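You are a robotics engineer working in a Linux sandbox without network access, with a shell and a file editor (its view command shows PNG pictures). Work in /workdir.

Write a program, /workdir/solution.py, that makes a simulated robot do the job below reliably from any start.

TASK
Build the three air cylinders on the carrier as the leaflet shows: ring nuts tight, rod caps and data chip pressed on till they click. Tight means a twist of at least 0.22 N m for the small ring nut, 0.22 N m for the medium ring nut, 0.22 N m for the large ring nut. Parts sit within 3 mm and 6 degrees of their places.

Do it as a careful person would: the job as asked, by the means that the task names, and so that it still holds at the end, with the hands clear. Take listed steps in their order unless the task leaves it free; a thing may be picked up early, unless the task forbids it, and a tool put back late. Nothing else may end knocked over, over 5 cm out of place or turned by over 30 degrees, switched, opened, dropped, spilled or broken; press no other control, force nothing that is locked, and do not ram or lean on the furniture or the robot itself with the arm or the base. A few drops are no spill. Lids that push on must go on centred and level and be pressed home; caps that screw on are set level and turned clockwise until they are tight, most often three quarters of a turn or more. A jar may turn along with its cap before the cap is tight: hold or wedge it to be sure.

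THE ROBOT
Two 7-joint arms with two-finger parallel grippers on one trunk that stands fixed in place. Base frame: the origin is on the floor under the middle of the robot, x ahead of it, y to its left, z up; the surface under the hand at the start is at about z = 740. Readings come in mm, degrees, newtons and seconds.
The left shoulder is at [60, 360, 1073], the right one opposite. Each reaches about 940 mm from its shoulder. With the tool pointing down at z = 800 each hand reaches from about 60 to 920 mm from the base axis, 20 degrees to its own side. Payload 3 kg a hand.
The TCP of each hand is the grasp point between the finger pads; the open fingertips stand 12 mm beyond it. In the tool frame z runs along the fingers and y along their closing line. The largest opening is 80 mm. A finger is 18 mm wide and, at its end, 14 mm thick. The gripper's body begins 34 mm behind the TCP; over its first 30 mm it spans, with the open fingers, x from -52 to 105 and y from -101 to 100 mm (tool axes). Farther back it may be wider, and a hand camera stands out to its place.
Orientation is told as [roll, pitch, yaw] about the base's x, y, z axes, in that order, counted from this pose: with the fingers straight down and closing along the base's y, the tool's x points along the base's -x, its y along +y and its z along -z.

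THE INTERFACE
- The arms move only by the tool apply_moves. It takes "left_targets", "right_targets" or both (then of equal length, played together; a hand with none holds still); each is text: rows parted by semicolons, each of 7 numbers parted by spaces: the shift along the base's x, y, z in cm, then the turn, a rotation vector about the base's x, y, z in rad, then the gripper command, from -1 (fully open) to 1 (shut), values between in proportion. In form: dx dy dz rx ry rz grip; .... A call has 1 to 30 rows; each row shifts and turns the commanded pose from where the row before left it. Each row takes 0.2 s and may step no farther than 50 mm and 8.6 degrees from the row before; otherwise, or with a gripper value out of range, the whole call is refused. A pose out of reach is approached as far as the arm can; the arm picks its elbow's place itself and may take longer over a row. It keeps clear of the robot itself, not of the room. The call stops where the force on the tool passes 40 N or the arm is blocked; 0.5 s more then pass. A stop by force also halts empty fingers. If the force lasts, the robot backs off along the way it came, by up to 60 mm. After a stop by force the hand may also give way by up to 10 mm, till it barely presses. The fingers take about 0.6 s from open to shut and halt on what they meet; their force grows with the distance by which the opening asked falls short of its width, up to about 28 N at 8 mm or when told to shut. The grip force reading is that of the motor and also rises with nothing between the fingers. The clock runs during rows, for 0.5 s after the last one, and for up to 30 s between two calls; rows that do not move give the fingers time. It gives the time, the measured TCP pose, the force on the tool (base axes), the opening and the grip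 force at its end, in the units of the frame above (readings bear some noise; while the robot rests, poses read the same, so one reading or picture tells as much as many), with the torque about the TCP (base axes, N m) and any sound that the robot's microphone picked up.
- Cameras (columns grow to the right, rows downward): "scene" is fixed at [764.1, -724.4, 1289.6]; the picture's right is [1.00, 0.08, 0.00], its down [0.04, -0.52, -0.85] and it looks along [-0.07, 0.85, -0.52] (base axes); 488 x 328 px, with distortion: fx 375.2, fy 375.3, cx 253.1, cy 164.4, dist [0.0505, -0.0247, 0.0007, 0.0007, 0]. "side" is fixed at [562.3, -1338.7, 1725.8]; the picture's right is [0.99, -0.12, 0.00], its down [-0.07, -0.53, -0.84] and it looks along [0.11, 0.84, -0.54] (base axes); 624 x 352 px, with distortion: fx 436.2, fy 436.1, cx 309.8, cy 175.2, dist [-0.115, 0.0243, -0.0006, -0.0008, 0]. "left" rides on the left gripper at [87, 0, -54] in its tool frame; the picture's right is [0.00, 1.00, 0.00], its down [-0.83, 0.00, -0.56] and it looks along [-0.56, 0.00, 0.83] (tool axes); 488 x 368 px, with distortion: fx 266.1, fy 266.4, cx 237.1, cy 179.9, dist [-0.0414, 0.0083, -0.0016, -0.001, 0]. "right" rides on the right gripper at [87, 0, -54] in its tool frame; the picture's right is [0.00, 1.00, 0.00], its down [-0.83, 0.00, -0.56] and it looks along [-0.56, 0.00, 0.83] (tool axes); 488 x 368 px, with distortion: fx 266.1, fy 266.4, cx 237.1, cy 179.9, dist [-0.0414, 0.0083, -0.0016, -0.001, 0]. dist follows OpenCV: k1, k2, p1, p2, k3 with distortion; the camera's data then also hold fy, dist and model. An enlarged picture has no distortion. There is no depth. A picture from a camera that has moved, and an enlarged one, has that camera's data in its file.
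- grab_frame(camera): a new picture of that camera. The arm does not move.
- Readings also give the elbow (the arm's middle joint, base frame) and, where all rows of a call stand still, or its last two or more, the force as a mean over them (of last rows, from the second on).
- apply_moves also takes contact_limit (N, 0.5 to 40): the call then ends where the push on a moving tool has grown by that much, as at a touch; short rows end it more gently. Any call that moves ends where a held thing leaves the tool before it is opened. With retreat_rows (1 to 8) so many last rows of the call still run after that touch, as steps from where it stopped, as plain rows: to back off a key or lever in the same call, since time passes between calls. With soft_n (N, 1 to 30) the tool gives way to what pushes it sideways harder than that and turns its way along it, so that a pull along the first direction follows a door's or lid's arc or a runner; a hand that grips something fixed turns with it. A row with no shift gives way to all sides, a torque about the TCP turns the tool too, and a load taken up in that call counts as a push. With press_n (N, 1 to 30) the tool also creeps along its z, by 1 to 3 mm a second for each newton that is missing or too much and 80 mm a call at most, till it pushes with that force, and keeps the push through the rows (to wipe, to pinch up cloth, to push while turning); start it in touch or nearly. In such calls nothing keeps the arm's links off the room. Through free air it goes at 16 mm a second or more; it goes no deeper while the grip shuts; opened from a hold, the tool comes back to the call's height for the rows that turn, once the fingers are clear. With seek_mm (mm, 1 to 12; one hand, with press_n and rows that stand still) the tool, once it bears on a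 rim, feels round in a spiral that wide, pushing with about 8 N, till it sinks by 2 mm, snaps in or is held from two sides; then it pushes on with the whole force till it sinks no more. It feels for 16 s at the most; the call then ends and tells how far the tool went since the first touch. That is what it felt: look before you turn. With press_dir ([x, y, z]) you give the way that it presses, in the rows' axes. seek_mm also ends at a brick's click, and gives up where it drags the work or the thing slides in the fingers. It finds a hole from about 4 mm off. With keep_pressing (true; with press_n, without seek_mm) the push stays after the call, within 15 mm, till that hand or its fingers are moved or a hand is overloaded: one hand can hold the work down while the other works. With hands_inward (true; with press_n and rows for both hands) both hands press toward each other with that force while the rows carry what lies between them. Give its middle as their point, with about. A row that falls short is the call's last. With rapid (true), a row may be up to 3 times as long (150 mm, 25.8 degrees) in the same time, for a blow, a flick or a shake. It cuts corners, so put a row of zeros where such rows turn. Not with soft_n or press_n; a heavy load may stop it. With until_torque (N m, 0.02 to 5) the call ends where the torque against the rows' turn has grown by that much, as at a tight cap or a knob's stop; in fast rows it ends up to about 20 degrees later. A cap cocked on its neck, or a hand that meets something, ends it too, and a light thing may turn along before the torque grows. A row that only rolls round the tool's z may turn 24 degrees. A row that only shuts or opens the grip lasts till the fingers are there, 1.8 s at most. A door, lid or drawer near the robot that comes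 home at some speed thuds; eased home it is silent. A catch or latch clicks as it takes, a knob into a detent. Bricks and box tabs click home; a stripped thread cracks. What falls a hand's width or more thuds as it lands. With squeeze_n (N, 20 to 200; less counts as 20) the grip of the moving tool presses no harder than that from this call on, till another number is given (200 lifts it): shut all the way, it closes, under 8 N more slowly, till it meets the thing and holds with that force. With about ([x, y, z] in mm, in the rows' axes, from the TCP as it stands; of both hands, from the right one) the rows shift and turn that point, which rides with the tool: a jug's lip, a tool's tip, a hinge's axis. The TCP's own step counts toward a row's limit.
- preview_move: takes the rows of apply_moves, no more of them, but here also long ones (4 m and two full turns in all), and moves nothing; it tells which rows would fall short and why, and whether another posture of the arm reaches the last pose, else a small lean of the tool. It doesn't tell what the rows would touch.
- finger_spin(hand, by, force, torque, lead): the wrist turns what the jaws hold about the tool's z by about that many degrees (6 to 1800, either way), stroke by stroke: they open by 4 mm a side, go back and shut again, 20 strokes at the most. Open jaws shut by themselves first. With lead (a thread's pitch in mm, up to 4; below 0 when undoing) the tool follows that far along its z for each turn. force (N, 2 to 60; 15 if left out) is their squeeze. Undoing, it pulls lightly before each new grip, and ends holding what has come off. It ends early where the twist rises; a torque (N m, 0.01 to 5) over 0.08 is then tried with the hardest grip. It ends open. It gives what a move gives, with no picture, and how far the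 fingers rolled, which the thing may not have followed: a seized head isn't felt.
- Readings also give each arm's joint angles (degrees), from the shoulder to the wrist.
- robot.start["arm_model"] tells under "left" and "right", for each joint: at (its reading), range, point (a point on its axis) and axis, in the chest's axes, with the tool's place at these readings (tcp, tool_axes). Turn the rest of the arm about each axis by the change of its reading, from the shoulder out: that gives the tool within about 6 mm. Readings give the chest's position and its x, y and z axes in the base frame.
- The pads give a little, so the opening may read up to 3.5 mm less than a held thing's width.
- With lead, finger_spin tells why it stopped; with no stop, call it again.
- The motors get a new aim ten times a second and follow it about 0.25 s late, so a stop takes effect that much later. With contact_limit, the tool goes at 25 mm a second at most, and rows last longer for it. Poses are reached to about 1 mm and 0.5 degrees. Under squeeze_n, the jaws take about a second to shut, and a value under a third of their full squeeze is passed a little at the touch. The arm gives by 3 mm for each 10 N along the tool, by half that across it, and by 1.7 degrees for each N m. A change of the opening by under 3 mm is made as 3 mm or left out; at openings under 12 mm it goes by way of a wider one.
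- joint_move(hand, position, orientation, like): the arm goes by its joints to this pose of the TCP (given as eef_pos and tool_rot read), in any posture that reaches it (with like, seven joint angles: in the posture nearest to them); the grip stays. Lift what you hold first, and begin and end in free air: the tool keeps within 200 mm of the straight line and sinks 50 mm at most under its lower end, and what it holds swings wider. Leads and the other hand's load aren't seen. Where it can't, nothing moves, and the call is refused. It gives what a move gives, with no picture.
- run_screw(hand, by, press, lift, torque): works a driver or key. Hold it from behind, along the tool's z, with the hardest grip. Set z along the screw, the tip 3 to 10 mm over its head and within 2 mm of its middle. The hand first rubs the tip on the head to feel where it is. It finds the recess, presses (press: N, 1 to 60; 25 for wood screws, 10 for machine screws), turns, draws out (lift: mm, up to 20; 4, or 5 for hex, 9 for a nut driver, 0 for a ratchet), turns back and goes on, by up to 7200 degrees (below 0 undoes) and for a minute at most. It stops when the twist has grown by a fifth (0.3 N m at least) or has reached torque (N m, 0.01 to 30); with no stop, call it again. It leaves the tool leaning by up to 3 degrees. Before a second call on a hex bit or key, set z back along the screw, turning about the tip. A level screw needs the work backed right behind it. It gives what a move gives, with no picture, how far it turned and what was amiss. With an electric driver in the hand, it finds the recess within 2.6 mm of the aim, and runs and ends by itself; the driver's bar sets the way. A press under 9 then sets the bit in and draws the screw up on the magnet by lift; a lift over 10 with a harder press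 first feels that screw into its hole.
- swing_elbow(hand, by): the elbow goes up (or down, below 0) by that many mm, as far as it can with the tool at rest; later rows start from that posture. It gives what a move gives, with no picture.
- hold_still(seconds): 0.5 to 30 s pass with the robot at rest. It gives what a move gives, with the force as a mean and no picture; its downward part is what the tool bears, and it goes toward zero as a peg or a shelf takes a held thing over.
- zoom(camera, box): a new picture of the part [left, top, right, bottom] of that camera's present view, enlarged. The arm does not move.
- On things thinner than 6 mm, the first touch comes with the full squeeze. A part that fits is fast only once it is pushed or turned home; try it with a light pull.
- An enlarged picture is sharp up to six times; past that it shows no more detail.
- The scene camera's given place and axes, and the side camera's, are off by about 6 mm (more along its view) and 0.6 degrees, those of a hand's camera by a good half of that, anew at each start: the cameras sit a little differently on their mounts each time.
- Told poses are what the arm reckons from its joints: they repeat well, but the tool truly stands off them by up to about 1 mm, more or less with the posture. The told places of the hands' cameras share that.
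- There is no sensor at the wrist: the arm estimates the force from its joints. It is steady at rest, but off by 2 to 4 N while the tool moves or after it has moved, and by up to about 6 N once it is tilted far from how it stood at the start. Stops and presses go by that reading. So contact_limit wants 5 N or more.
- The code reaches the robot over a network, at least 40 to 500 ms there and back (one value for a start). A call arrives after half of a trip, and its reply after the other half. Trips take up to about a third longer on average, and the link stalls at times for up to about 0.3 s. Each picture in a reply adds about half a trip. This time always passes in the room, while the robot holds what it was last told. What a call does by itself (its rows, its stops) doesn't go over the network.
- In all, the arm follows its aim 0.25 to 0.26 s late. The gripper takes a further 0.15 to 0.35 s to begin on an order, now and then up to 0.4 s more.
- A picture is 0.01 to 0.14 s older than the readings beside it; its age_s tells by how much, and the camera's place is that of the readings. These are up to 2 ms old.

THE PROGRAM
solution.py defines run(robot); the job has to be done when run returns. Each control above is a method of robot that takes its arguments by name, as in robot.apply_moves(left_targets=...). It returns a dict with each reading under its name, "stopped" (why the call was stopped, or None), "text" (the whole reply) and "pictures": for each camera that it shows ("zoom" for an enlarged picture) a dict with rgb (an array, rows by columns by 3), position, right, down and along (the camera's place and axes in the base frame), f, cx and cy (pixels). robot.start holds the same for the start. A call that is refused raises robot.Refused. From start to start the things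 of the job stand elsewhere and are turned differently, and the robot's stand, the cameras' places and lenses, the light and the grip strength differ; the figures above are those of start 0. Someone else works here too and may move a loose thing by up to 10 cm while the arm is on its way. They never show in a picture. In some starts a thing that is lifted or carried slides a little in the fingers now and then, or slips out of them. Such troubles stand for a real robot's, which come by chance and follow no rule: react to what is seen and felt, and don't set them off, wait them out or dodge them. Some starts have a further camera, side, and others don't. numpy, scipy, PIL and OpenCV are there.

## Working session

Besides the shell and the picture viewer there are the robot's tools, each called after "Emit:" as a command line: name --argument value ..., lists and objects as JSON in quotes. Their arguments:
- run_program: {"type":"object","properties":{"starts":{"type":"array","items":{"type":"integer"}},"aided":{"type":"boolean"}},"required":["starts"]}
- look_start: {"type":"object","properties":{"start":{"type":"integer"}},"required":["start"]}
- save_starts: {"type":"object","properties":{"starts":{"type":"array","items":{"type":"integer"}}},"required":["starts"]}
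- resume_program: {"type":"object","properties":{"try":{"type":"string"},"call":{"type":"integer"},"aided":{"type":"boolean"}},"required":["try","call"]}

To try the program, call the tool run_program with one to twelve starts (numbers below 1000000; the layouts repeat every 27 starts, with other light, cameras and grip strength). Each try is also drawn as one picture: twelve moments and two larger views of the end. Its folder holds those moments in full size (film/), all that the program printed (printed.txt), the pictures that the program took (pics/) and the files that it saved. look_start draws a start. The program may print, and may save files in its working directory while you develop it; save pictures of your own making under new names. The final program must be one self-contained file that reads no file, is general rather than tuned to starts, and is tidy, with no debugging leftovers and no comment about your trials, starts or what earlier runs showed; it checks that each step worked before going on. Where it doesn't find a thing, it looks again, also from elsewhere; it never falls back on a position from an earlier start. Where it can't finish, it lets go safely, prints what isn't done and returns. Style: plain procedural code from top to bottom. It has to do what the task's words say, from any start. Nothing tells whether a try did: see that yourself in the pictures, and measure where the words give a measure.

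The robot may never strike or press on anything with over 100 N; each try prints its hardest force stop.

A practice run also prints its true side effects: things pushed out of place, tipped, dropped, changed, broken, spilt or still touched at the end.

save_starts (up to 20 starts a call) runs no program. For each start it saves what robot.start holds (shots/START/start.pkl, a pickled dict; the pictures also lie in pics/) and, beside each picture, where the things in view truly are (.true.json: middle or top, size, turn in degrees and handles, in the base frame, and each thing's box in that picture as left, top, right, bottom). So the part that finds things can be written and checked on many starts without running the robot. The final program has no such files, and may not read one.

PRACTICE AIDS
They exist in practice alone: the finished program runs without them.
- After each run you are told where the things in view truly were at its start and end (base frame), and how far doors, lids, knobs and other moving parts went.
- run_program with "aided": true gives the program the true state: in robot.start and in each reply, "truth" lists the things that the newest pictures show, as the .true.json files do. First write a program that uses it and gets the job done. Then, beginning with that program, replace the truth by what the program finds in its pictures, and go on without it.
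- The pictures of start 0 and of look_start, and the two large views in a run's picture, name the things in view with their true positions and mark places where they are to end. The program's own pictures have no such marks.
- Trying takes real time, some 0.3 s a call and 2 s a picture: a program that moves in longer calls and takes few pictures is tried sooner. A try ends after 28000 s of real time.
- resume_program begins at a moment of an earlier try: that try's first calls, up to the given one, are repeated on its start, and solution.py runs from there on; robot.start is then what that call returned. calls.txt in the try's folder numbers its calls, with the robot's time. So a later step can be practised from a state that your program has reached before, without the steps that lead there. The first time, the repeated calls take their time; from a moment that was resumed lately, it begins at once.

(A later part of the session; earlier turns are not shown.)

```bash
cd /workdir && cat src/47_survey.py
```

```text
# ---------------------------------------------------------------- finding things

# The tilts from which a part is tried when it may lean on something.
LEANS = (0, 10, 20, 32, 45, 60, 75, 90, 105, 125, 150, 180)


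def table_spots(xs, ys, step):
    x, y = np.meshgrid(np.arange(*xs, step), np.arange(*ys, step))
    return np.stack([x.ravel(), y.ravel(), np.full(x.size, world.table)], 1)


def open_picture(view):
    """1 where the picture may show something new, 0 where the fingers or known parts cover it."""
    shapes = [view.tcp + box_surface(np.array(low) - 1.5, np.array(high) + 1.5, 99) @ view.tool.T
              for low, high in finger_boxes(view.opening)]
    for part in world.parts:
        for r, *ends in solids_of(part) if part.pos is not None else ():
            rims = np.vstack([ring_edge(r, z, 0, (0, 0), 9)[:, :3] for z in ends])
            shapes.append(part.pos + rims @ part.axes.T)
    mask = np.ones(view.rgb.shape[:2], np.float32)
    for shape in shapes:
        if ((shape - view.eye) @ view.axes[2]).min() > 5:
            cv2.fillConvexPoly(mask, cv2.convexHull(project(view, shape).astype(np.int32)), 0)
    return cv2.copyMakeBorder(mask[2:-2, 2:-2], 2, 2, 2, 2, cv2.BORDER_CONSTANT, value=0)


def scan(view, outlines, eye, spots, yaws, gap):
    """How well the view bears out each of the outlines at each spot, turned there by its yaw."""
    planes, mask = colour_planes(view, .5), open_picture(view)
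    contrast = .3 * np.percentile(planes[..., BRIGHT], 70)
    for edges in outlines:
        across = unit(np.cross(edges[:, 3:6], edges[:, :3] - eye))
        across *= np.where((across * edges[:, 6:9]).sum(1) < 0, -gap, gap)[:, None]
        pairs = np.stack([edges[:, :3] + across, edges[:, :3] - across], 1).astype(np.float32)
        keep = np.arange(len(spots))
        for stride in (max(1, len(edges) // 11), 1):
            colours, scores = edges[::stride, 9], np.zeros(len(spots))
            x, y, z = np.moveaxis(pairs[::stride, :, None], -1, 0)
            for some in np.array_split(keep, 1 + len(keep) * len(colours) // 150000):
                c, s = np.cos(np.radians(yaws[some])), np.sin(np.radians(yaws[some]))
                pixels = project(view, np.stack([x * c - y * s, x * s + y * c, z + 0 * c], -1) + spots[some])
                values = pick_plane(planes, pixels, colours)
                step = (values[:, 0] - values[:, 1]) / contrast
                step = np.where(colours[:, None] == EITHER, np.abs(step), step)
                scores[some] = (np.tanh(step) * sample(mask, pixels[:, 0])).mean(0)
            keep = np.argsort(-scores)[:max(200, len(spots) // 25)]
        yield scores


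def find_fixture(kind, views, xs, step):
    """The carrier or the leaflet, or None if the views do not show it."""
    spots, turns = table_spots(xs, (-300, 550), step), np.arange(-30, 31, step / 2)
    spots, yaws = np.repeat(spots, len(turns), 0), np.tile(turns, len(spots))
    thing, eye = make_fixture(kind, spots[0], 0), np.array([-300.0, 0, 330])
    scores = sum(next(scan(view, [shown_edges(thing, eye, 4)], eye, spots, yaws, .5 * step)) for view in views)
    thing = make_fixture(kind, spots[scores.argmax()], yaws[scores.argmax()])
    thing.pos, thing.axes, support = fit_part(thing, views, (5, 5, .01, .01, .01, 2))
    return thing if scores.max() > .25 and support > .4 else None


def template(part, axes, eye):
    """The outline of a part that is turned so and rests on the table, seen from the spot under its middle."""
    stand_in, pos = copy(part), resting(part, axes)
    stand_in.foot = part.foot if tilt_of(axes) > 70 else 0.0
    edges = own_outline(stand_in, (eye - pos) @ axes, 4.0 if part.radius > 14 else 2.5)
    edges[:, :9] = (edges[:, :9].reshape(-1, 3) @ axes.T).reshape(-1, 9)
    edges[:, :3] += pos
    return edges


def proposals(view, part, spots, tilt):
    """The likeliest poses in a view of a part that has this tilt: (score, pos, axes)."""
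    count = 1 + int(np.sin(np.radians(tilt)) * (59.5 if part.height > 50 else 23.5))
    turns = [about_z(heading) @ turn([0, tilt, 0]) for heading in np.arange(count) * 360 / count]
    facing, eye = bearing((view.eye - spots).T), np.array([220.0, 0, 330])
    scores = np.array(list(scan(view, [template(part, axes, eye) for axes in turns], eye, spots, facing,
                                1.2 if part.kind == "piston" else 2.0)))
    choice, scores, found = scores.argmax(0), scores.max(0), []
    for _ in range(3):
        best = scores.argmax()
        axes = about_z(facing[best]) @ turns[choice[best]]
        found.append((scores[best], spots[best] + resting(part, axes), axes))
        scores[apart(spots, spots[best]) < 22] = 0
    return found


def recognise(views, part, proposal):
    """Tries a proposed pose: (support, pos, axes, part). It takes more than one close-up to lift it off the table."""
    trial, view, free = copy(part), views[0], len(views) > 1
    score, trial.pos, trial.axes = proposal
    if score < .05:
        return 0.0, trial.pos, trial.axes, part
    pos, axes, support = fit_propped(trial, views) if free else fit_resting(trial, view, 1.2)
    shown = len(outline(part, pos, axes, view)) / len(own_outline(part, (view.eye - pos) @ axes, 1.2))
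    sunk = not free and carrier_gap(part_points(part, pos, axes)).min() < -3
    return min(support * min(1.0, shown / .7) + .15 * free, .5 if sunk else 1.0), pos, axes, part


def missing():
    return [part for part in world.parts if part.pos is None]


def loose():
    """The parts that are neither fitted nor held."""
    return [part for part in world.parts if not part.fitted and all(part is not p for p in world.held.values())]


def taken(place, *leave_out):
    """Whether a known part stands at that place."""
    known = obstacles(*leave_out)
    return (apart(known[:, :2], place[:2]) < known[:, 2] + 3).any()


def open_spots(view):
    """Places on the table that the view shows."""
    spots = table_spots((500, 1020), (-420, 720), 2.5)
    spots = spots[in_picture(view, project(view, spots))]
    back = (spots - world.leaflet.pos) @ world.leaflet.axes[:, 0]
    sight = view.eye + (spots - view.eye) * np.array([.55, .7, .85, 1])[:, None, None]
    covered = (back > -5) & (leaflet_gap(sight.reshape(-1, 3)).reshape(4, -1) < 8).any(0)
    return spots[~covered]


def sights_of(place, view):
    """The close-up, and up to two earlier ones of the same search that show the place from other sides."""
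    views = [view]
    for other in world.close_ups:
        alike = max(unit(place - other.eye) @ unit(place - known.eye) for known in views)
        if other.hand == view.hand and alike < .97 and in_picture(other, project(other, place), 120):
            views.append(other)
    world.close_ups.append(view)
    return views[:3]


def identify(views, part, place, toppled):
    """Which of the parts of this one's colour the close-ups show, and how it rests: (support, pos, axes, part)."""
    view, dark = views[0], (BLACK, EITHER)
    rivals = [p for p in loose() if (p.colour == part.colour or p.colour in dark and part.colour in dark)
              and (p.pos is None or apart(p.pos, place) < 130 or not toppled)]
    spots = table_spots(place[0] + np.array([-24, 25]), place[1] + np.array([-24, 25]), 1.5)
    best = max((recognise([view], p, proposals(view, p, spots, tilt)[0])
                for p in rivals for tilt in p.tilts[:3 if toppled else 1]), key=lambda found: found[0])
    if len(views) > 1 and .25 < best[0] < .85:
        leans = sorted((proposals(view, part, spots[::2], tilt)[0] for tilt in LEANS), key=lambda lean: -lean[0])
        for lean in leans[:6]:
            found = recognise(views, part, lean) if best[0] < .85 else best
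            best = found if found[0] > best[0] + .05 else best
    return best


def find_parts(hand, toppled=False):
    """Looks for the missing parts from where the hand is; they stand on the table unless they may have toppled."""
    view, tried = grab(hand), []
    spots = open_spots(view)
    spots = spots if toppled else spots[carrier_gap(spots) > 6]
    ranked = [(score, part, pos + axes[:, 2] * part.height / 2) for part in missing()
              for tilt in part.tilts[:3 if toppled else 1] for score, pos, axes in proposals(view, part, spots, tilt)]
    for score, part, place in sorted(ranked, key=lambda r: -r[0]):
        again = any(p is part and apart(place, other) < 12 for p, other in tried)
        if score < (.08 if part.kind == "piston" else .2) or part.pos is not None or taken(place) or again:
            continue
        tried.append((part, place))
        close = look_at(hand, place, max(part.radius + .35 * part.height + 14, 42))
        views = sights_of(place, close) if toppled else [close]
        support, pos, axes, winner = identify(views, part, place, toppled)
        doubtful = winner.kind == "rod cap" or winner.pos is not None or toppled and len(views) == 1
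        if support > (.82 if doubtful else .7) and not taken(pos + axes[:, 2] * winner.height / 2, winner):
            winner.pos, winner.axes = pos, axes
            tell_ends(winner, close)


def look_out(hand, x, y, yaw=0.0):
    world.opening[hand] = 80.0
    travel(hand, within_reach(hand, np.array([x, y, world.table + 270, yaw, 0])))


def search(lookouts, toppled=False):
    """Looks round the table from one place after another until every part is found."""
    for hand, x, y, yaw in lookouts:
        if missing():
            park(OTHER[hand])
            look_out(hand, x, y, yaw)
            find_parts(hand, toppled)
    if missing():
        raise Trouble(f"the {missing()[0].name} is nowhere to be seen")


def close_up(hand, part, margin):
    return look_at(hand, middle(part), part.radius + part.height * .35 + margin + 4)


def spot_part(hand, part, shift=3.0):
    """Looks at a resting part from where the hand is and corrects its pose. Gives whether it is there."""
    view, trial = close_up(hand, part, 2.5 * shift), copy(part)
    trial.pos, trial.axes, support = fit_resting(part, view, shift)
    if .2 < support < .6:  # the hand may stand a little higher or lower than the arm tells
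        support = max(support, fit_part(trial, [view], (.6, .6, .6, .01, .01, .01))[2] - .1)
    if support > .45:
        part.pos, part.axes = trial.pos, trial.axes
        if world.opening[hand] and not part.fitted:
            tell_ends(part, view)
    return support > .45


def look_round(place):
    """Checks the loose parts round a place from above, and looks for all that are missing."""
    x, y, _ = place
    hand = "left" if y > -20 else "right"
    near = [(hand, max(x - back, 470), y + aside, yaw)
            for back, aside, yaw in ((100, 0, 0), (60, 80, -40), (60, -80, 40))]
    world.close_ups = []
    park(OTHER[hand])
    look_out(*near[0])
    for part in loose():
        if part.pos is not None and apart(part.pos, place) < 150 and not spot_part(hand, part):
            part.pos = None
    search(near + list(LOOKOUTS), True)


def find_again(part):
    """Looks for a lost part, first round the place where it was last."""
    place, part.pos, part.fitted = part.pos, None, False
    for hand in SIDE:
        pose = aim_of(hand)
        if pose[2] < world.table + 150:
            move(hand, within_reach(hand, raised(pose, world.table + 150 - pose[2])))
    look_round(place)


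def survey():
    """Finds the carrier, calibrates both cameras on it, and finds the leaflet and the parts."""
    world.carrier = find_fixture("carrier", [grab("left")], (600, 920), 4.0)
    for x, y in ((600, 200), (640, 60), (640, 380)):
        if world.carrier is None:
            send("right", leg(aim_of("right"), parking("right")))
            send("left", leg(aim_of("left"), np.array([x, y, world.table + 270, 0, 0])))
            world.carrier = find_fixture("carrier", [grab("left")], (600, 920), 4.0)
    if world.carrier is None:
        raise Trouble("the carrier is nowhere to be seen")
    park("left")
    calibrate("right")
    look_out("right", 590, -130)
    calibrate("left")
    views = [grab("right")]
    for x, y in ((600, 300), (680, 170), (680, 420)):
        if world.leaflet is None:
            look_out("left", x, y)
            views.append(grab("left"))
            world.leaflet = find_fixture("leaflet", views, (760, 1100), 6.0)
    if world.leaflet is None:
        raise Trouble("the leaflet is nowhere to be seen")
    find_parts("right")
    find_parts("left")
    search(LOOKOUTS)
    world.front = min(part.pos[0] for part in world.parts)
```

```bash
cd /workdir && cat src/50_handle.py
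```

```text
# ---------------------------------------------------------------- choosing a grasp

def bites(part):
    """Where the fingers can shut on a resting part: at what height on it, on what span, and how far off the TCP.

    One that has toppled can also be pinched endwise, by the rim of its end faces or of a piston's head.
    """
    if upright(part):
        rows = [(part.hold, part.width, 0, 0, False)]
    else:
        rows = [(at, 2 * next(r for r, _, top in part.solid if top > at), 0, 2, False) for at in part.waists]
        if part.kind == "piston":
            rod = ROD[part.size]
            rows += [(6, 12, x, z, True) for x, z in ((rod + 10.2, 3), (-rod - 10.2, 3), (0, rod + 13.3))]
        else:
            rows.append((part.height / 2, part.height, 0, part.width / 2 - 6, True))
    return [SimpleNamespace(at=at, span=span, offset=np.array([x, 0, z]), endwise=endwise, cost=3 * rank)
            for rank, (at, span, x, z, endwise) in enumerate(rows)]


def tips_below(slant):
    """How far the fingertips reach below the TCP when the hand leans so."""
    return 12.2 * np.cos(np.radians(slant)) + 9 * np.sin(np.radians(abs(slant)))


def grasp_pose(part, bite, yaw, pitch, short=0.0, aside=0.0, higher=0.0):
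    """The pose that takes a part; the hand may stop a little short of its axis, or stand beside or above it."""
    axis, level = part.axes[:, 2], about_z(yaw)
    point = part.pos + bite.at * axis - tool_axes([0, 0, 0, yaw, pitch]) @ bite.offset
    if upright(part):
        slant = pitch + bearing([axis[2], axis @ level[:, 0]])
        tips, floor = tips_below(slant), 10.8 if part.kind == "guide bush" else 3.0
        point = part.pos + axis * max(bite.at - max(12.2 - tips, 0) - 3 * (abs(slant) > 4), floor + tips)
        point -= level[:, 0] * (np.sign(slant) * short + 3 * np.sin(np.radians(slant)))
    point[2] = max(point[2] + higher, part.pos[2] - underside(part, part.axes) + 1.5 + tips_below(pitch))
    return np.array([*(point + aside * level[:, 1]), yaw, pitch])


def grasp_room(hand, part, bite, pose, opening, columns):
    """The least gap round the hand while it takes the part."""
    points = np.vstack([hand_points(hand, pose, width) for width in np.arange(opening, bite.span, -20)])
    body = ((points - pose[:3]) @ tool_axes(pose))[:, 2] < -33
    if points[body, 2].min() < world.table + 4:
        return 0.0
    x, y, z = ((points - part.pos) @ part.axes).T
    widest = np.inf if upright(part) or bite.endwise else bite.span / 2 + 2
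    gaps = [np.max([np.hypot(x, y) - r, bottom - z, z - top], 0)[body | (r > widest)].min()
            for r, bottom, top in solids_of(part)]
    return min(clearance(points, columns), min(gaps) + 3)


def grip_on(part, tcp, tool):
    return (part.pos - tcp) @ tool, tool.T @ part.axes


def pose_for(grip, pos, yaw):
    """The hand's pose at that yaw which holds a part upright at pos."""
    lean = grip[1][:, 2]
    pose = np.array([0, 0, 0, yaw, np.degrees(np.arctan2(-lean[0], -lean[2]))])
    pose[4] *= abs(pose[4]) > 1.2 and abs(lean[1]) < .7
    pose[:3] = pos - tool_axes(pose) @ grip[0]
    return pose


def resting_pose(part, grip, place, yaw, tilt=0.0):
    """The pose that rests a held part at a place, as near to that tilt as the table lets the hand lean."""
    pose = pose_for(grip, place, yaw)
    pose[4] = np.clip(pose[4] - np.sign(pose[4]) * tilt, -72, 72)
    while True:
        pos, axes = carried(pose, grip)
        pose[:3] += place + resting(part, axes) - pos
        lacking = place[2] - pose[2] + max(tips_below(pose[4]) + 1.2, (BODY @ -tool_axes(pose)[2]).max() + 5.5)
        if lacking < 5 or abs(pose[4]) < 2:
            return raised(pose, max(lacking, 0))
        pose[4] -= 2 * np.sign(pose[4])


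def tilt_left(part, grip):
    """The tilt that is left when a part that is held so is stood up as far as it can be."""
    return tilt_of(carried(resting_pose(part, grip, np.zeros(3), 0.0), grip)[1])


def squared(part, bite, pose):
    """The part as it lies once fingers in this pose have shut on it and turned it square to them."""
    trial, across, axis = copy(part), tool_axes(pose)[:, 1], part.axes[:, 2]
    square = unit(across * (axis @ across) if bite.endwise else axis - across * (axis @ across))
    rotation = turn(np.degrees(np.cross(axis, square)))
    pivot = part.pos + axis * (bite.at if bite.endwise else (pose[:3] - part.pos) @ axis)
    trial.pos = pivot + rotation @ (part.pos - pivot) - across * ((pivot - pose[:3]) @ across)
    trial.axes = rotation @ part.axes
    return trial


def grasp_options(hand, part, bite, pitch):
    """The hand's grasps at that pitch that are within reach."""
    ahead, axis = bearing(part.pos - SHOULDER[hand]), part.axes[:, 2]
    erect = tilt_of(part.axes) < 3
    direct = erect and hand == "left" and not pitch
    yaws = ahead + SIDE[hand] * np.arange(-207.5, 100, 7.5)
    for yaw in yaws if erect else yaws + wrap(bearing(axis) - yaws[0], 7.5):
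        skew = (np.arccos if bite.endwise else np.arcsin)(min(abs(axis @ about_z(yaw)[:, 1]), 1.0))
        if np.degrees(skew) > (16 if part.height > 25 and not upright(part) else 8):
            continue
        pose = grasp_pose(part, bite, yaw, pitch)
        short = 5.0 if pitch and upright(part) and stretch(hand, pose) > 708 else 0.0
        cost = strain(hand, grasp_pose(part, bite, yaw, pitch, short)) + (0 if direct else 9) + np.degrees(skew) / 1.5
        if cost == np.inf:
            continue
        left = 0.0 if erect else tilt_left(part, grip_on(squared(part, bite, pose), pose[:3], tool_axes(pose)))
        width = bite.span / np.cos(skew) + 18 * np.tan(skew)
        variants = [(16, 0, 0), (9, 0, 0)] + [(9, 0, 5)] * bool(propped(part) and not (upright(part) or bite.endwise))
        variants += [(9, aside, 0) for aside in (10, -10, 20, -20) if part.height < 20 and width + 2 * abs(aside) < 71]
        for play, aside, higher in variants:
            yield SimpleNamespace(hand=hand, bite=bite, pose=grasp_pose(part, bite, yaw, pitch, short, aside, higher),
                                  width=width, opening=min(80.0, width + play + 2 * abs(aside)), direct=direct,
                                  stands=left < part.steady,
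                                  cost=cost + bite.cost + left / 2 + (16 - play) / 3 + abs(aside) / 4 + higher / 2)


def grasps(part, *leave_out, hands=tuple(SIDE), pitches=(0, 12, -12, 22, -22, 27, 32, -32, 42, -42, 50, -50, -58)):
    """Ways to take the part where it rests, best first."""
    columns, found, best = obstacles(part, *leave_out), [], -np.inf
    options = [option for hand in hands for bite in bites(part) for pitch in pitches
               for option in grasp_options(hand, part, bite, pitch)]
    for grasp in sorted(options, key=lambda option: option.cost):
        if 14.5 - grasp.cost < best - 2:
            break
        grasp.room = room = grasp_room(grasp.hand, part, grasp.bite, grasp.pose, grasp.opening, columns)
        if room > 2:
            grasp.merit = min(room, 12) + min(room, 25) / 10 - 3 * max(0.0, 5 - room) - grasp.cost
            found.append(grasp)
            best = max(best, grasp.merit)
    return sorted(found, key=lambda grasp: -grasp.merit)


def room_for(ways):
    return ways[0].room if ways else 0.0


def hover(part, pose):
    """The pose from which the hand comes down on a part."""
    return raised(pose, max(25.0, columns_of(part)[:, 3].max() + 28 - pose[2]))


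# ---------------------------------------------------------------- taking and setting down parts

def check_grip(hand, part):
    """Looks how the part sits in the fingers. Gives whether it was seen there."""
    tcp, tool = tool_of(hand)
    part.pos, part.axes = tcp + tool @ part.grip[0], tool @ part.grip[1]
    view, best = close_up(hand, part, 8), (None, None, 0.0)
    for spread in ((1.5, .7, 1.5, .3, 2, 1.5), (3, .7, 5, .3, 7, 3)):
        spread = (*spread[:5], spread[5] if part.foot else .01)
        fit = fit_part(part, [view], spread, tool, tcp + 3 * tool[:, 2])
        best = fit if fit[2] > best[2] + .05 else best
        if best[2] > .75:
            break
    if best[2] > .4:
        part.pos, part.axes = best[:2]
        part.grip = grip_on(part, tcp, tool)
    return best[2] > .4


def pick(part, ways):
    """Takes the part with the best grasp that the arm reaches. Gives that grasp, or None if the part lies otherwise."""
    for grasp in ways[:12]:
        park(OTHER[grasp.hand])
        if in_reach(grasp.hand, hover(part, grasp.pose), grasp.pose):
            break
    else:
        raise Trouble(f"neither hand can get at the {part.name}")
    hand, planned, axis = grasp.hand, middle(part), part.axes[:, 2]
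    world.opening[hand], part.bite, part.span = grasp.opening, grasp.bite, grasp.bite.span
    travel(hand, hover(part, grasp.pose))
    if not spot_part(hand, part):
        raise Lost(part, "is not where it was")
    if part.axes[:, 2] @ axis < .99:
        return None
    pose = grasp.pose + np.array([*(middle(part) - planned), 0, 0])
    blocked = move(hand, raised(hover(part, pose), -5), pose, step=5, contact_limit=10)
    if not blocked or pose_of(hand)[2] < pose[2] + 1.5:
        set_fingers(hand, 0)
    if world.opening[hand] or not part.span - 4.5 < opening_of(hand) < grasp.width + 1.3:
        set_fingers(hand, grasp.opening)
        move(hand, hover(part, pose), step=15)
        raise Lost(part, "did not come between the fingers")
    gripped = squared(part, part.bite, pose_of(hand))
    part.pos, part.axes = gripped.pos, gripped.axes
    spot_part(hand, part, .8)
    part.grip, world.held[hand] = grip_on(part, *tool_of(hand)), part
    move(hand, raised(aim_of(hand), 15), step=8)
    check_grip(hand, part)
    return grasp


def let_go(hand, part, rise=30.0):
    part.pos, part.axes = carried(pose_of(hand), part.grip)
    world.held[hand] = None
    set_fingers(hand, part.span + 10)
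    move(hand, raised(aim_of(hand), 8), raised(aim_of(hand), rise), step=15)


def ranked_spots(hand, part, tilt, keep_from):
    """Free places on the table for a held part, the roomy and near ones first."""
    columns, spots = obstacles(part), table_spots((world.front, 800), (-240, 600), 15.0)
    gaps = (apart(spots[:, None, :2], columns[:, :2]) - columns[:, 2]).min(1)
    gaps = np.min([gaps, carrier_gap(spots) - 10, leaflet_gap(spots) - 40], 0)
    gaps -= max(part.radius, part.height / 2 if tilt else 0)
    usable = (gaps > 12) & (np.maximum(apart(spots, SHOULDER["left"]), apart(spots, SHOULDER[hand])) < 770)
    if tilt:
        usable &= spots[:, 0] > world.front + 40
    if keep_from is not None:
        usable &= (apart(spots, keep_from) > 160) & (apart(spots, on_carrier(SOCKET, 0)) > 160)
    spots, gaps = spots[usable], gaps[usable]
    return spots[np.argsort(apart(spots, part.pos) / 40 - np.minimum(gaps, 45))]


def free_spot(hand, part, tilt, keep_from):
    """Where the hand can set its part down at that tilt for the left hand to take it: (place, yaw), or None."""
    columns, stand_in, found = obstacles(part), make_part(part.kind, part.size), []
    for place in ranked_spots(hand, part, tilt, keep_from)[:150:5]:
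        yaws, taking = bearing(place - SHOULDER[hand]) + SIDE[hand] * np.arange(-180, 100, 20), None
        poses = [resting_pose(part, part.grip, place, yaw, tilt) for yaw in yaws]
        costs = [strain(hand, pose) + abs(pose[3] - aim_of(hand)[3]) / 30 for pose in poses]
        for cost, pose in sorted(zip(costs, poses), key=lambda option: option[0]):
            stand_in.axes = about_z(bearing(carried(pose, part.grip)[1][:, 2])) @ turn([0, tilt, 0])
            stand_in.pos = place + resting(part, stand_in.axes)
            room = grasp_room(hand, stand_in, part.bite, pose, part.span + 10, columns) if cost < np.inf else 0.0
            if room > 2 and (tilt or taking is None):
                ways = grasps(stand_in, part, hands=["left"], pitches=(27, -42) if tilt else (0,))
                taking = room_for([way for way in ways if way.stands])
            if room > 2 and taking > 2:
                if min(room, taking) > 8 and in_reach(hand, raised(pose, 14), pose):
                    return place, pose[3]
                found.append((min(room, taking), place, pose))
    for _, place, pose in sorted(found, key=lambda option: -option[0])[:12]:
        if in_reach(hand, raised(pose, 14), pose):
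            return place, pose[3]
    return None


def set_down(hand, part, keep_from=None):
    """Stands the held part on a free spot, or lays it there if it cannot be stood up the way it is held."""
    for tilt in part.tilts[:2]:
        spot = free_spot(hand, part, tilt, keep_from) if tilt or tilt_left(part, part.grip) < part.steady else None
        if spot is not None:
            break
    else:
        raise Trouble(f"there is no room to set the {part.name} down")
    travel(hand, raised(resting_pose(part, part.grip, *spot, tilt), 14))
    seen = check_grip(hand, part)
    pose = resting_pose(part, part.grip, *spot, tilt)
    move(hand, raised(pose, 5), raised(pose, -1), step=2.5, contact_limit=8)
    let_go(hand, part)
    if seen and tilt_of(part.axes) < 5.5:
        part.pos[2], part.axes = world.table, about_z(bearing(part.axes[:, 0]))
    else:
        find_again(part)


def in_the_way(part, room):
    """A loose neighbour that is easier to take than the part and leaves more room once it is gone, or None."""
    near = [p for p in loose() if p is not part and apart(p.pos, part.pos) < 150]
    if room >= 5 or room_for(grasps(part, *near)) <= room + 2:
        return None
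    near.sort(key=lambda p: apart(p.pos, part.pos) / p.height)
    return next((p for p in near if room_for(grasps(p)) > room + 2), None)


def fetch(part):
    """Ends with the left hand holding the part upright; first moves it, or a neighbour, where that is needed."""
    for _ in range(9):
        ways = grasps(part)
        if room_for(ways) < 8:
            look_round(part.pos)
            ways = grasps(part)
        neighbour = in_the_way(part, room_for(ways))
        if neighbour is not None:
            if grasp := pick(neighbour, grasps(neighbour)):
                set_down(grasp.hand, neighbour, part.pos)
        elif grasp := pick(part, ways):
            if grasp.direct:
                return
            set_down(grasp.hand, part)
    raise Trouble(f"the {part.name} cannot be taken upright")
```

```bash
cd /workdir && cat src/60_build.py src/90_run.py; cat dev.py xd.py xh.py
```

```text
# ---------------------------------------------------------------- fitting the parts

# Heights of a part's foot over the table: where it passes a rod's tip or a rim, and where it sits.
GATES = {"data chip": [18], "barrel": [20], "piston": [74], "spring": [118], "guide bush": [118, 74],
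         "ring nut": [118, 77], "rod cap": [118]}
SEAT = {"data chip": 12, "barrel": 12, "piston": 22, "spring": 34, "guide bush": 68, "ring nut": 65, "rod cap": 109}
# How low the fingers take each part, and by how much it may stop short of that.
DEPTH = {"data chip": (11, 5.5), "barrel": (11.2, 2.8), "piston": (21.2, 2.8), "spring": (56, 2.5),
         "guide bush": (67.2, 2.8), "ring nut": (67.6, 4.5), "rod cap": (108, 5.5)}
THREAD_START, THREAD_PITCH, OVER_RODS = 69.6, 1.5, 86.7
# The twist (N m) that a nut is turned to, and the least that is accepted at each further go.
FIRM_TWIST, ENOUGH_TWIST = .38, (.3, .3, .3, .27, .27, .24, .24)


def part_of(kind, size):
    return next(part for part in world.parts if (part.kind, part.size) == (kind, size))


def place_of(part, height):
    """A point at that height on the axis along which the part goes in."""
    if part.kind in ("data chip", "barrel"):
        return on_carrier(SOCKET if part.kind == "data chip" else POCKETS[part.size], height)
    base = part_of("barrel" if part.kind in ("piston", "ring nut") else "piston", part.size)
    return np.array([*base.pos[:2], world.table + height])


def fitting_pose(part, height):
    """The left hand's pose that has the part on its axis, with its foot at that height."""
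    yaw = bearing(world.carrier.axes[:, 0])
    if part.foot:
        yaw = wrap(yaw - bearing((TOOL_DOWN @ part.grip[1])[:, 0]) + 10, 90) - 10
    return pose_for(part.grip, place_of(part, height), yaw)


def foot_of(part):
    """Where the held part's foot is, counted from the table under its place."""
    return carried(pose_of("left"), part.grip)[0] - place_of(part, 0)


def line_up(part):
    """Brings the held part over its place."""
    first = GATES[part.kind][0]
    travel("left", fitting_pose(part, first + 12))
    if not check_grip("left", part) or abs(fitting_pose(part, first)[4]) > 5:
        raise Stuck(f"the {part.name} sits askew in the fingers")
    move("left", fitting_pose(part, first + 5), step=4)


def centre(part, gate, nudge):
    """Takes out what the arm has strayed from the part's axis, just above that height."""
    for height in (gate + 3.5, gate + 2.5):
        error = np.array([*nudge, height]) - foot_of(part)
        if np.linalg.norm(error[:2]) > .55:
            move("left", aim_of("left") + np.array([*(error * [.8, .8, 1]), 0, 0]), contact_limit=9)


def lower(part, height):
    """Lowers the held part's foot to that height. Gives by how much it has stopped short."""
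    start, way = aim_of("left"), foot_of(part)[2] - height
    poses = leg(start, raised(start, -min(way, 10.0)), 2.5)
    if way > 10:
        poses += leg(poses[-1], raised(start, -way), 5)
    send("left", poses + poses[-1:], contact_limit=9)
    return foot_of(part)[2] - height


def insert(part):
    """Lowers the held part into its place; where it sticks, lifts it, looks and aims anew."""
    gates, (depth, slack), nudge = GATES[part.kind], DEPTH[part.kind], np.zeros(2)
    for attempt in range(4):
        line_up(part)
        for gate, goal in zip(gates, [g + 5 for g in gates[1:]] + [depth]):
            centre(part, gate, nudge)
            if lower(part, goal) > slack:
                break
        if attempt > 1 and foot_of(part)[2] > depth + slack and part.kind != "ring nut":
            send("left", [aim_of("left")] * 4, press_n=9, seek_mm=4)
            lower(part, depth)
        if foot_of(part)[2] < depth + slack:
            return
        nudge = -.7 * unit(foot_of(part)[:2] - nudge) if attempt else nudge
        move("left", raised(aim_of("left"), gates[0] + 12 - foot_of(part)[2]), step=8)
    raise Stuck(f"the {part.name} does not go in")


def settle(part, height):
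    part.pos, part.axes, part.fitted = place_of(part, height), world.carrier.axes, True


def height_of(part):
    """Looks at a part on its axis. Gives its foot's height, or None if it is not seen there."""
    pos, axes, support = fit_part(part, [close_up("left", part, 6)], (.5, .5, 2, .01, .01, .01))
    return pos[2] - world.table if support > .45 else None


def over_place(part, height):
    """The left hand's upright pose on the part's axis, with the TCP at that height."""
    return np.array([*place_of(part, height), bearing(world.carrier.axes[:, 0]), 0])


def clicked():
    return any("snap" in sound or "click" in sound for sound in world.heard)


def press(*forces):
    """Presses down, harder each time, until it clicks; then eases off."""
    for force in forces:
        send("left", [aim_of("left")] * 8, press_n=force)
        if clicked():
            break
    send("left", [raised(aim_of("left"), .25 * force)] * 2)


def press_home(part):
    """Presses a part on till it clicks: in the fingers, and failing that with the shut fingertips on its top."""
    if world.held["left"] is not None:
        if not clicked():
            press(15, 22)
        let_go("left", part, 22)
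    if not clicked():
        top = SEAT[part.kind] + part.height + 12.2
        check_fitted(part, 4.5)
        travel("left", over_place(part, top + 10))
        set_fingers("left", 0)
        move("left", over_place(part, top), step=2.5, contact_limit=8)
        press(22, 30, 30)
        move("left", over_place(part, top + 15), step=8)
        set_fingers("left", part.span + 10)
    if not clicked():
        raise Trouble(f"the {part.name} does not click on")


def straddle(part, height):
    """Sets the open fingers round the nut at that height, coming round the way that tightens it."""
    pose = over_place(part, max(height + part.hold, OVER_RODS))
    world.held["left"] = None
    set_fingers("left", part.span + 10)
    move("left", raised(aim_of("left"), 5), pose + [0, 0, 5, 12, 0])
    move("left", pose, step=3, contact_limit=8)


def spin(by, **options):
    """Turns the nut with light fingers while the hand sinks along. Gives whether the nut resisted."""
    lead = np.clip((pose_of("left")[2] - world.table - OVER_RODS) / 3, .5, THREAD_PITCH) * np.sign(by)
    take_reply("left", world.robot.finger_spin(hand="left", by=by, force=15, lead=float(lead), **options), True)
    world.held["left"], world.opening["left"] = None, opening_of("left")
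    world.yaw["left"] = bearing(world.aim["left"][0] - SHOULDER["left"]) + reading("left", "joint angles")[6]
    return "twist" in (world.reply["stopped"] or "")


def wrench(part):
    """Turns the nut on in small steps with the full grip. Gives the greatest twist that it bore."""
    idle = peak = reading("left", "moment")[2]
    set_fingers("left", 0)
    for _ in range(26):
        send("left", [aim_of("left") - [0, 0, 0, 1.5, 0]])
        peak = max(peak, reading("left", "moment")[2])
        if peak > idle + FIRM_TWIST:
            break
    set_fingers("left", part.span + 10)
    return peak - max(idle, reading("left", "moment")[2])


def tighten(part):
    """Runs the nut down to its seat and turns it until it bears well over the twist that is asked for."""
    seat, height = SEAT[part.kind], THREAD_START
    for enough in ENOUGH_TWIST:
        if world.held["left"] is None or abs(pose_of("left")[4]) > 1.5 or pose_of("left")[2] < world.table + 88:
            straddle(part, height)
        resisted = spin(min(round(360 * max(height - seat, .5) / THREAD_PITCH) + 150, 1500))
        settle(part, seat + 1)
        height = height_of(part)
        if height is None:
            raise Lost(part, "is not on its thread")
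        if height < seat + 2.5:
            straddle(part, seat)
            if wrench(part) > enough:
                return let_go("left", part, 22)
        elif resisted:
            spin(-360, torque=.5)
    raise Trouble(f"the {part.name} does not get tight")


def check_fitted(part, within=2.5):
    """Looks whether a released part sits in its place, if need be from other sides."""
    seat, first = SEAT[part.kind], aim_of("left")
    for swing in (0, 40, -40):
        if swing:
            travel("left", np.array([*first[:2], world.table + 150, swing, 0]))
        settle(part, seat)
        height = height_of(part)
        if height is not None and abs(height - seat) < within:
            spot_part("left", part, .8)
            return
    raise Lost(part, "does not sit in its place")


def check_dropped(part):
    """Looks that a released spring has left the fingers and sunk into its barrel."""
    for height in (DEPTH[part.kind][0], foot_of(part)[2]):
        settle(part, height)
        if height_of(part) is not None:
            raise Lost(part, "has not sunk into its barrel")
    settle(part, SEAT[part.kind])


def fit_in(part):
    """Takes a part from the table and fits it."""
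    fetch(part)
    world.heard = []
    try:
        insert(part)
    except Lost:
        if apart(part.pos, place_of(part, 0)) > 3 or part.pos[2] > world.table + GATES[part.kind][0]:
            raise
        set_fingers("left", part.span + 10)
    if part.kind == "ring nut":
        tighten(part)
    elif part.kind in ("data chip", "rod cap"):
        press_home(part)
    else:
        let_go("left", part, 40 if part.kind == "spring" else 22)
    if part.kind == "spring":
        check_dropped(part)
    else:
        check_fitted(part)


# ---------------------------------------------------------------- the whole job

def begin(robot):
    world.robot, world.reply = robot, robot.start
    world.lens = {hand: robot.start["pictures"][hand] for hand in SIDE}
    world.mount = {hand: told_mount(world.lens[hand], hand) for hand in SIDE}
    world.opening = {hand: 80.0 for hand in SIDE}
    world.aim = {hand: tool_of(hand) for hand in SIDE}
    world.yaw = {hand: 0.0 for hand in SIDE}
    world.held = {hand: None for hand in SIDE}
    world.heard = []
    world.table, world.front, world.carrier, world.leaflet = 740.0, 500.0, None, None
    world.parts = [make_part("data chip", 0)] + [make_part(kind, size) for kind in STEPS for size in range(3)]


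def build(part):
    """Fits one part; takes it afresh if it sticks, and finds it again if it gets lost on the way."""
    for _ in range(6):
        try:
            if world.held["left"] is not None:
                set_down("left", part)
            return fit_in(part)
        except Stuck as stuck:
            print(f"{stuck}; taking it afresh")
        except Lost as lost:
            print(f"{lost}; looking for it")
            find_again(lost.part)
    raise Trouble(f"the {part.name} could not be fitted")


def withdraw():
    """Puts down whatever is held and takes both hands away from the work."""
    for hand in SIDE:
        try:
            if world.held[hand] is not None:
                set_down(hand, world.held[hand])
            if world.carrier is not None:
                park(hand)
        except (Trouble, world.robot.Refused) as trouble:
            print(f"the {hand} hand could not withdraw: {trouble}")


def run(robot):
    begin(robot)
    done = 0
    try:
        survey()
        for part in world.parts:
            build(part)
            done += 1
    except (Trouble, robot.Refused) as trouble:
        print(f"stopped: {trouble}")
    withdraw()
    if done < len(world.parts):
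        print("not done: " + ", ".join(part.name for part in world.parts[done:]))
    else:
        print("the three cylinders are built")
# ---- development only
import pickle, time, os, sys
np.set_printoptions(precision=2,suppress=True,linewidth=200)
DEV=SimpleNamespace(n=0,calls=0,fits=[],truth={},was=set())
def P(name): return next(p for p in world.parts if p.name==name)
def st(h='left'):
    r=world.reply
    extra=' | '.join(l for l in r['text'].split('\n') if not l.startswith(('left_','right_','chest','time_s')) and 'joints allow' not in l)
    extra=extra.replace('the force on the tool changed by as much as was asked; the commanded pose now lies on the row\'s line, as far along as the tool got','touch')
    return f"[{DEV.calls}] t={r['time_s']} {pose_of(h)} F={r[h+'_wrist_force']} M={r[h+'_moment']} j={[round(v) for v in r[h+'_joint angles']]} w={r[h+'_grip_width']} gf={r[h+'_finger_force']} {extra}"
class Counter:
    def __init__(s,r): s._r=r; s.start=r.start; s.Refused=r.Refused
    def __getattr__(s,n):
        f=getattr(s._r,n)
        def g(**k):
            r=f(**k); DEV.calls+=1
            for t in r.get('truth',[]) if isinstance(r,dict) else []:
                c=np.array(t['centre'],float); old=DEV.truth.get(t['name']); DEV.truth[t['name']]=c
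                held=any(p is not None and p.name==t['name'] for p in world.held.values())
                if old is not None and np.linalg.norm(c-old)>3 and not held and t['name'] not in DEV.was: print(f'!! [{DEV.calls}] moved',t['name'],old,'->',c,{k:v for k,v in t.items() if k not in('name','centre','box')})
                (DEV.was.add if held else DEV.was.discard)(t['name'])
            DEV.was|={p.name for p in world.held.values() if p is not None}
            if r.get('stopped') or 'heard' in r['text']: print(f'!  [{DEV.calls}]',str(r.get('stopped'))[:110],[l for l in r['text'].splitlines() if l.startswith('heard')])
            return r
        return g
def overlay(view,part,pos,axes):
    im=np.ascontiguousarray(view.rgb[:,:,::-1])
    e=outline(part,pos,axes,view)
    for u,v in project(view,pos+e[:,:3]@axes.T): cv2.circle(im,(int(u*16),int(v*16)),12,(0,255,0),-1,cv2.LINE_AA,4)
    return im
_fit_part=fit_part
def fit_part(part,views,spread,frame=None,pivot=None):
    pos,axes,sup=_fit_part(part,views,spread,frame,pivot)
    if part.kind not in('carrier','leaflet') and getattr(DEV,'verbose',True):
        DEV.n+=1
        os.makedirs('fits',exist_ok=True)
        im=overlay(views[0],part,pos,axes); cv2.putText(im,f'{DEV.n} {part.name} {sup:.2f}',(4,28),0,.6,(0,255,255),2)
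        cv2.imwrite(f'fits/{DEV.n:03d}.jpg',im)
        print(f'   fit {DEV.n} {part.name}{" (held)" if frame is not None else ""} sup={sup:.2f} pos={pos} d={pos-part.pos} tilt={np.degrees(axes[:2,2])} yaw={bearing(axes[:,0]):.1f}')
        if sup<.72 or (part.kind=="piston" and not upright(part)): pickle.dump((part,[vars(v) for v in views],spread,frame,pivot,world.parts,(pos,axes,sup)),open(f'fits/{DEV.n:03d}.pkl','wb'))
    return pos,axes,sup
def save(tag):
    d={k:v for k,v in vars(world).items() if k not in('robot','reply')}
    pickle.dump((d,DEV.calls,DEV.n),open(f'state_{tag}.pkl','wb')); print(f'== state {tag} at call {DEV.calls}')
def restore(robot,path):
    d,DEV.calls,DEV.n=pickle.load(open('/workdir/runs/'+path,'rb'))
    vars(world).update(d); world.robot=Counter(robot); world.reply=robot.start
    for i,p in enumerate(world.parts):
        q=make_part(p.kind,p.size); q.span=q.width
        for a in ('pos','axes','fitted','grip','span','bite'):
            if hasattr(p,a): setattr(q,a,getattr(p,a))
        world.parts[i]=q
        for h in SIDE:
            if world.held[h] is p: world.held[h]=q
    if not hasattr(world,'yaw'): world.yaw={h:SIDE[h]*reading(h,'joint angles')[6] for h in SIDE}
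    world.carrier.name='carrier'; world.leaflet.name='leaflet'
def rel(part): return foot_of(part)
def tr(word):
    for t in world.robot.grab_frame(camera='left').get('truth',[]):
        if word in t['name']: print('   T',t['name'],t['centre'],t['yaw'],t['tilt'],{k:v for k,v in t.items() if k not in('name','centre','yaw','tilt','size','foot_top_z')})
# ---- logging wrappers (development only)
def _wrap(name,after):
    f=globals()[name]
    def g(*a,**k):
        r=f(*a,**k); after(r,*a,**k); return r
    globals()[name]=g
def _surveyed(r):
    DEV.verbose=True
    print('survey',world.reply['time_s'],round(time.process_time()),world.carrier.pos,world.leaflet.pos,round(bearing(world.leaflet.axes[:,0])))
    for t in world.robot.start.get('truth',[]):
        d=P(t['name']).pos[:2]-t['centre'][:2]
        if np.linalg.norm(d)>3: print('  off',t['name'],d)
    save('survey')
_wrap('survey',_surveyed)
_wrap('line_up',lambda r,part:print('LINED',part.name,rel(part),part.grip[0],st()))
_wrap('lower',lambda r,part,h:print('LOW',round(r,1),rel(part),st()))
_wrap('press',lambda r,*f:print('PRESSED',f,st()))
_wrap('centre',lambda r,part,g,n:print('CENTRED',g,n,rel(part)))
_wrap('look_round',lambda r,p:print('!! LOOKED ROUND',p))
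_wrap('spin',lambda r,*a,**k:print('SPIN',a,st()))
_wrap('wrench',lambda r,*a,**k:print('WRENCH',round(r,2),st()))
_wrap('pick',lambda r,part,*a:print('PICKED',r.hand,part.name,f'room {r.room:.0f} at {r.bite.at} {r.bite.offset} {r.bite.endwise} {r.pose[3:]}',part.grip[0],part.grip[1][:,2],st(r.hand)) if r else print('REPLAN',part.name,part.axes[:,2]))
_wrap('set_down',lambda r,hand,part,*a:print('SET',hand,part.name,part.pos))
_wrap('let_go',lambda r,hand,part,*a:print('LETGO',hand,'tilt',round(np.degrees(np.arccos(min(1,part.axes[2,2])))),'wound',round(winding(hand,pose_of(hand))),'bend',round(forearm_slope(hand,pose_of(hand))-pose_of(hand)[4]*np.cos(np.radians(winding(hand,pose_of(hand))))),st(hand)))
_wrap('build',lambda r,part:save(part.name.replace(' ','_')))
_find_again=find_again
def find_again(part):
    print('!!! LOST',part.name,part.pos,st(),st('right')); save(f'lost{DEV.calls}')
    for t in world.robot.grab_frame(camera='scene').get('truth',[]):
        if t['name']==part.name or t.get('tilt'): print('   T',t)
    _find_again(part); print('!!! FOUND',part.name,middle(part),part.axes[:,2])
_run=run
def job(robot): _run(Counter(robot))
def run(robot):
    DEV.verbose=False
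    out=sys.stdout; sys.stdout=open('log.txt','w',buffering=1)
    try: job(robot)
    except Exception:
        import traceback; traceback.print_exc(file=sys.stdout); print('stopped: CRASH',repr(sys.exc_info()[1]))
    finally:
        sys.stdout=out
        L=open('log.txt').read().splitlines()
        for l in [l for l in L if l.startswith(('!! [','!!! L','stopped','not done','the '))][-5:]: print(l[:170])
        print('cpu',round(time.process_time()))
_identify=identify
def identify(view,part,place,toppled):
    was=DEV.verbose; DEV.verbose=False
    r=_identify(view,part,place,toppled); DEV.verbose=was
    if was: print(f'   ident [{DEV.calls}] {part.name} at {place.round()} -> {r[3].name} {r[0]:.2f} {r[1]+r[2][:,2]*r[3].height/2} tilt {tilt_of(r[2]):.0f}')
    return r
_free_spot=free_spot
def free_spot(hand,part,tilt,keep):
    r=_free_spot(hand,part,tilt,keep); print('SPOT',hand,part.name,tilt,r,'left',round(tilt_left(part,part.grip))); return r
# ---- practice harness: lets parts fall on the way to exercise the recovery
H=SimpleNamespace(rng=None,done=set(),dead=set(),share=.6,seed=1,only=None)
_send=send
def send(hand,poses,**k):
    part=world.held[hand]
    if part is not None and not k and sys._getframe(1).f_code.co_name=='travel' and sys._getframe(2).f_code.co_name=='line_up' and part.name not in H.done:
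        H.done.add(part.name)
        if H.rng.random()<H.share:
            n=int(H.rng.integers(int(.35*len(poses)),len(poses)-1))
            allp=leg(aim_of(hand),poses[0],45,8)+poses[1:]+poses[-1:]*4
            if n>20: _send(hand,allp[:n-20]); allp=allp[n-20:]; n=20
            some=allp[:n+4]
            rows=rows_for(hand,some)[f'{hand}_targets'].split('; ')
            rows=[r if i<n else ' '.join(r.split()[:6]+[f'{1-min(80,part.span+14)/40:.4f}']) for i,r in enumerate(rows)]
            reply=world.robot.apply_moves(**{f'{hand}_targets':'; '.join(rows)})
            world.aim[hand],world.yaw[hand]=(some[-1][:3],tool_axes(some[-1])),some[-1][3]
            take_reply(hand,reply)
            world.held[hand],world.opening[hand]=None,min(80.,part.span+10)
            part.pos,part.axes=carried(pose_of(hand),part.grip)
            print('DROP',part.name,'row',n,'of',len(poses),part.pos)
            raise Lost(part,'was let fall')
    return _send(hand,poses,**k)
_build=build
def build(part):
    if part.kind!='data chip' and part.size in H.dead: return
    try: _build(part)
    except Trouble as t:
        print('stopped: FAIL',part.name,t); save(f'fail{DEV.calls}')
        if part.kind!='data chip': H.dead.add(part.size)
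        for h in SIDE:
            if world.held[h] is not None: world.held[h]=None; set_fingers(h,80)
        T={t['name']:t for t in world.robot.grab_frame(camera='scene').get('truth',[])}
        for p in missing():
            p.pos=np.array([*T[p.name]['centre'][:2],world.table]) if p.name in T else np.array([300.,900,740]); p.axes=np.eye(3)
            if p.kind!='data chip': H.dead.add(p.size)
def job(robot):
    H.rng=np.random.default_rng([H.seed,int(robot.start['pictures']['left']['rgb'].sum())])
    _run(Counter(robot))
def run(robot):
    DEV.verbose=False
    out=sys.stdout; sys.stdout=open('log.txt','w',buffering=1)
    try: job(robot)
    except Exception:
        import traceback; traceback.print_exc(file=sys.stdout); print('stopped: CRASH',repr(sys.exc_info()[1]))
    finally:
        sys.stdout=out
        L=open('log.txt').read().splitlines()
        print('drops',sum(l.startswith('DROP') for l in L),'cpu',round(time.process_time()))
        for l in [l for l in L if l.startswith('stopped')][-4:]: print(l[:120])
```

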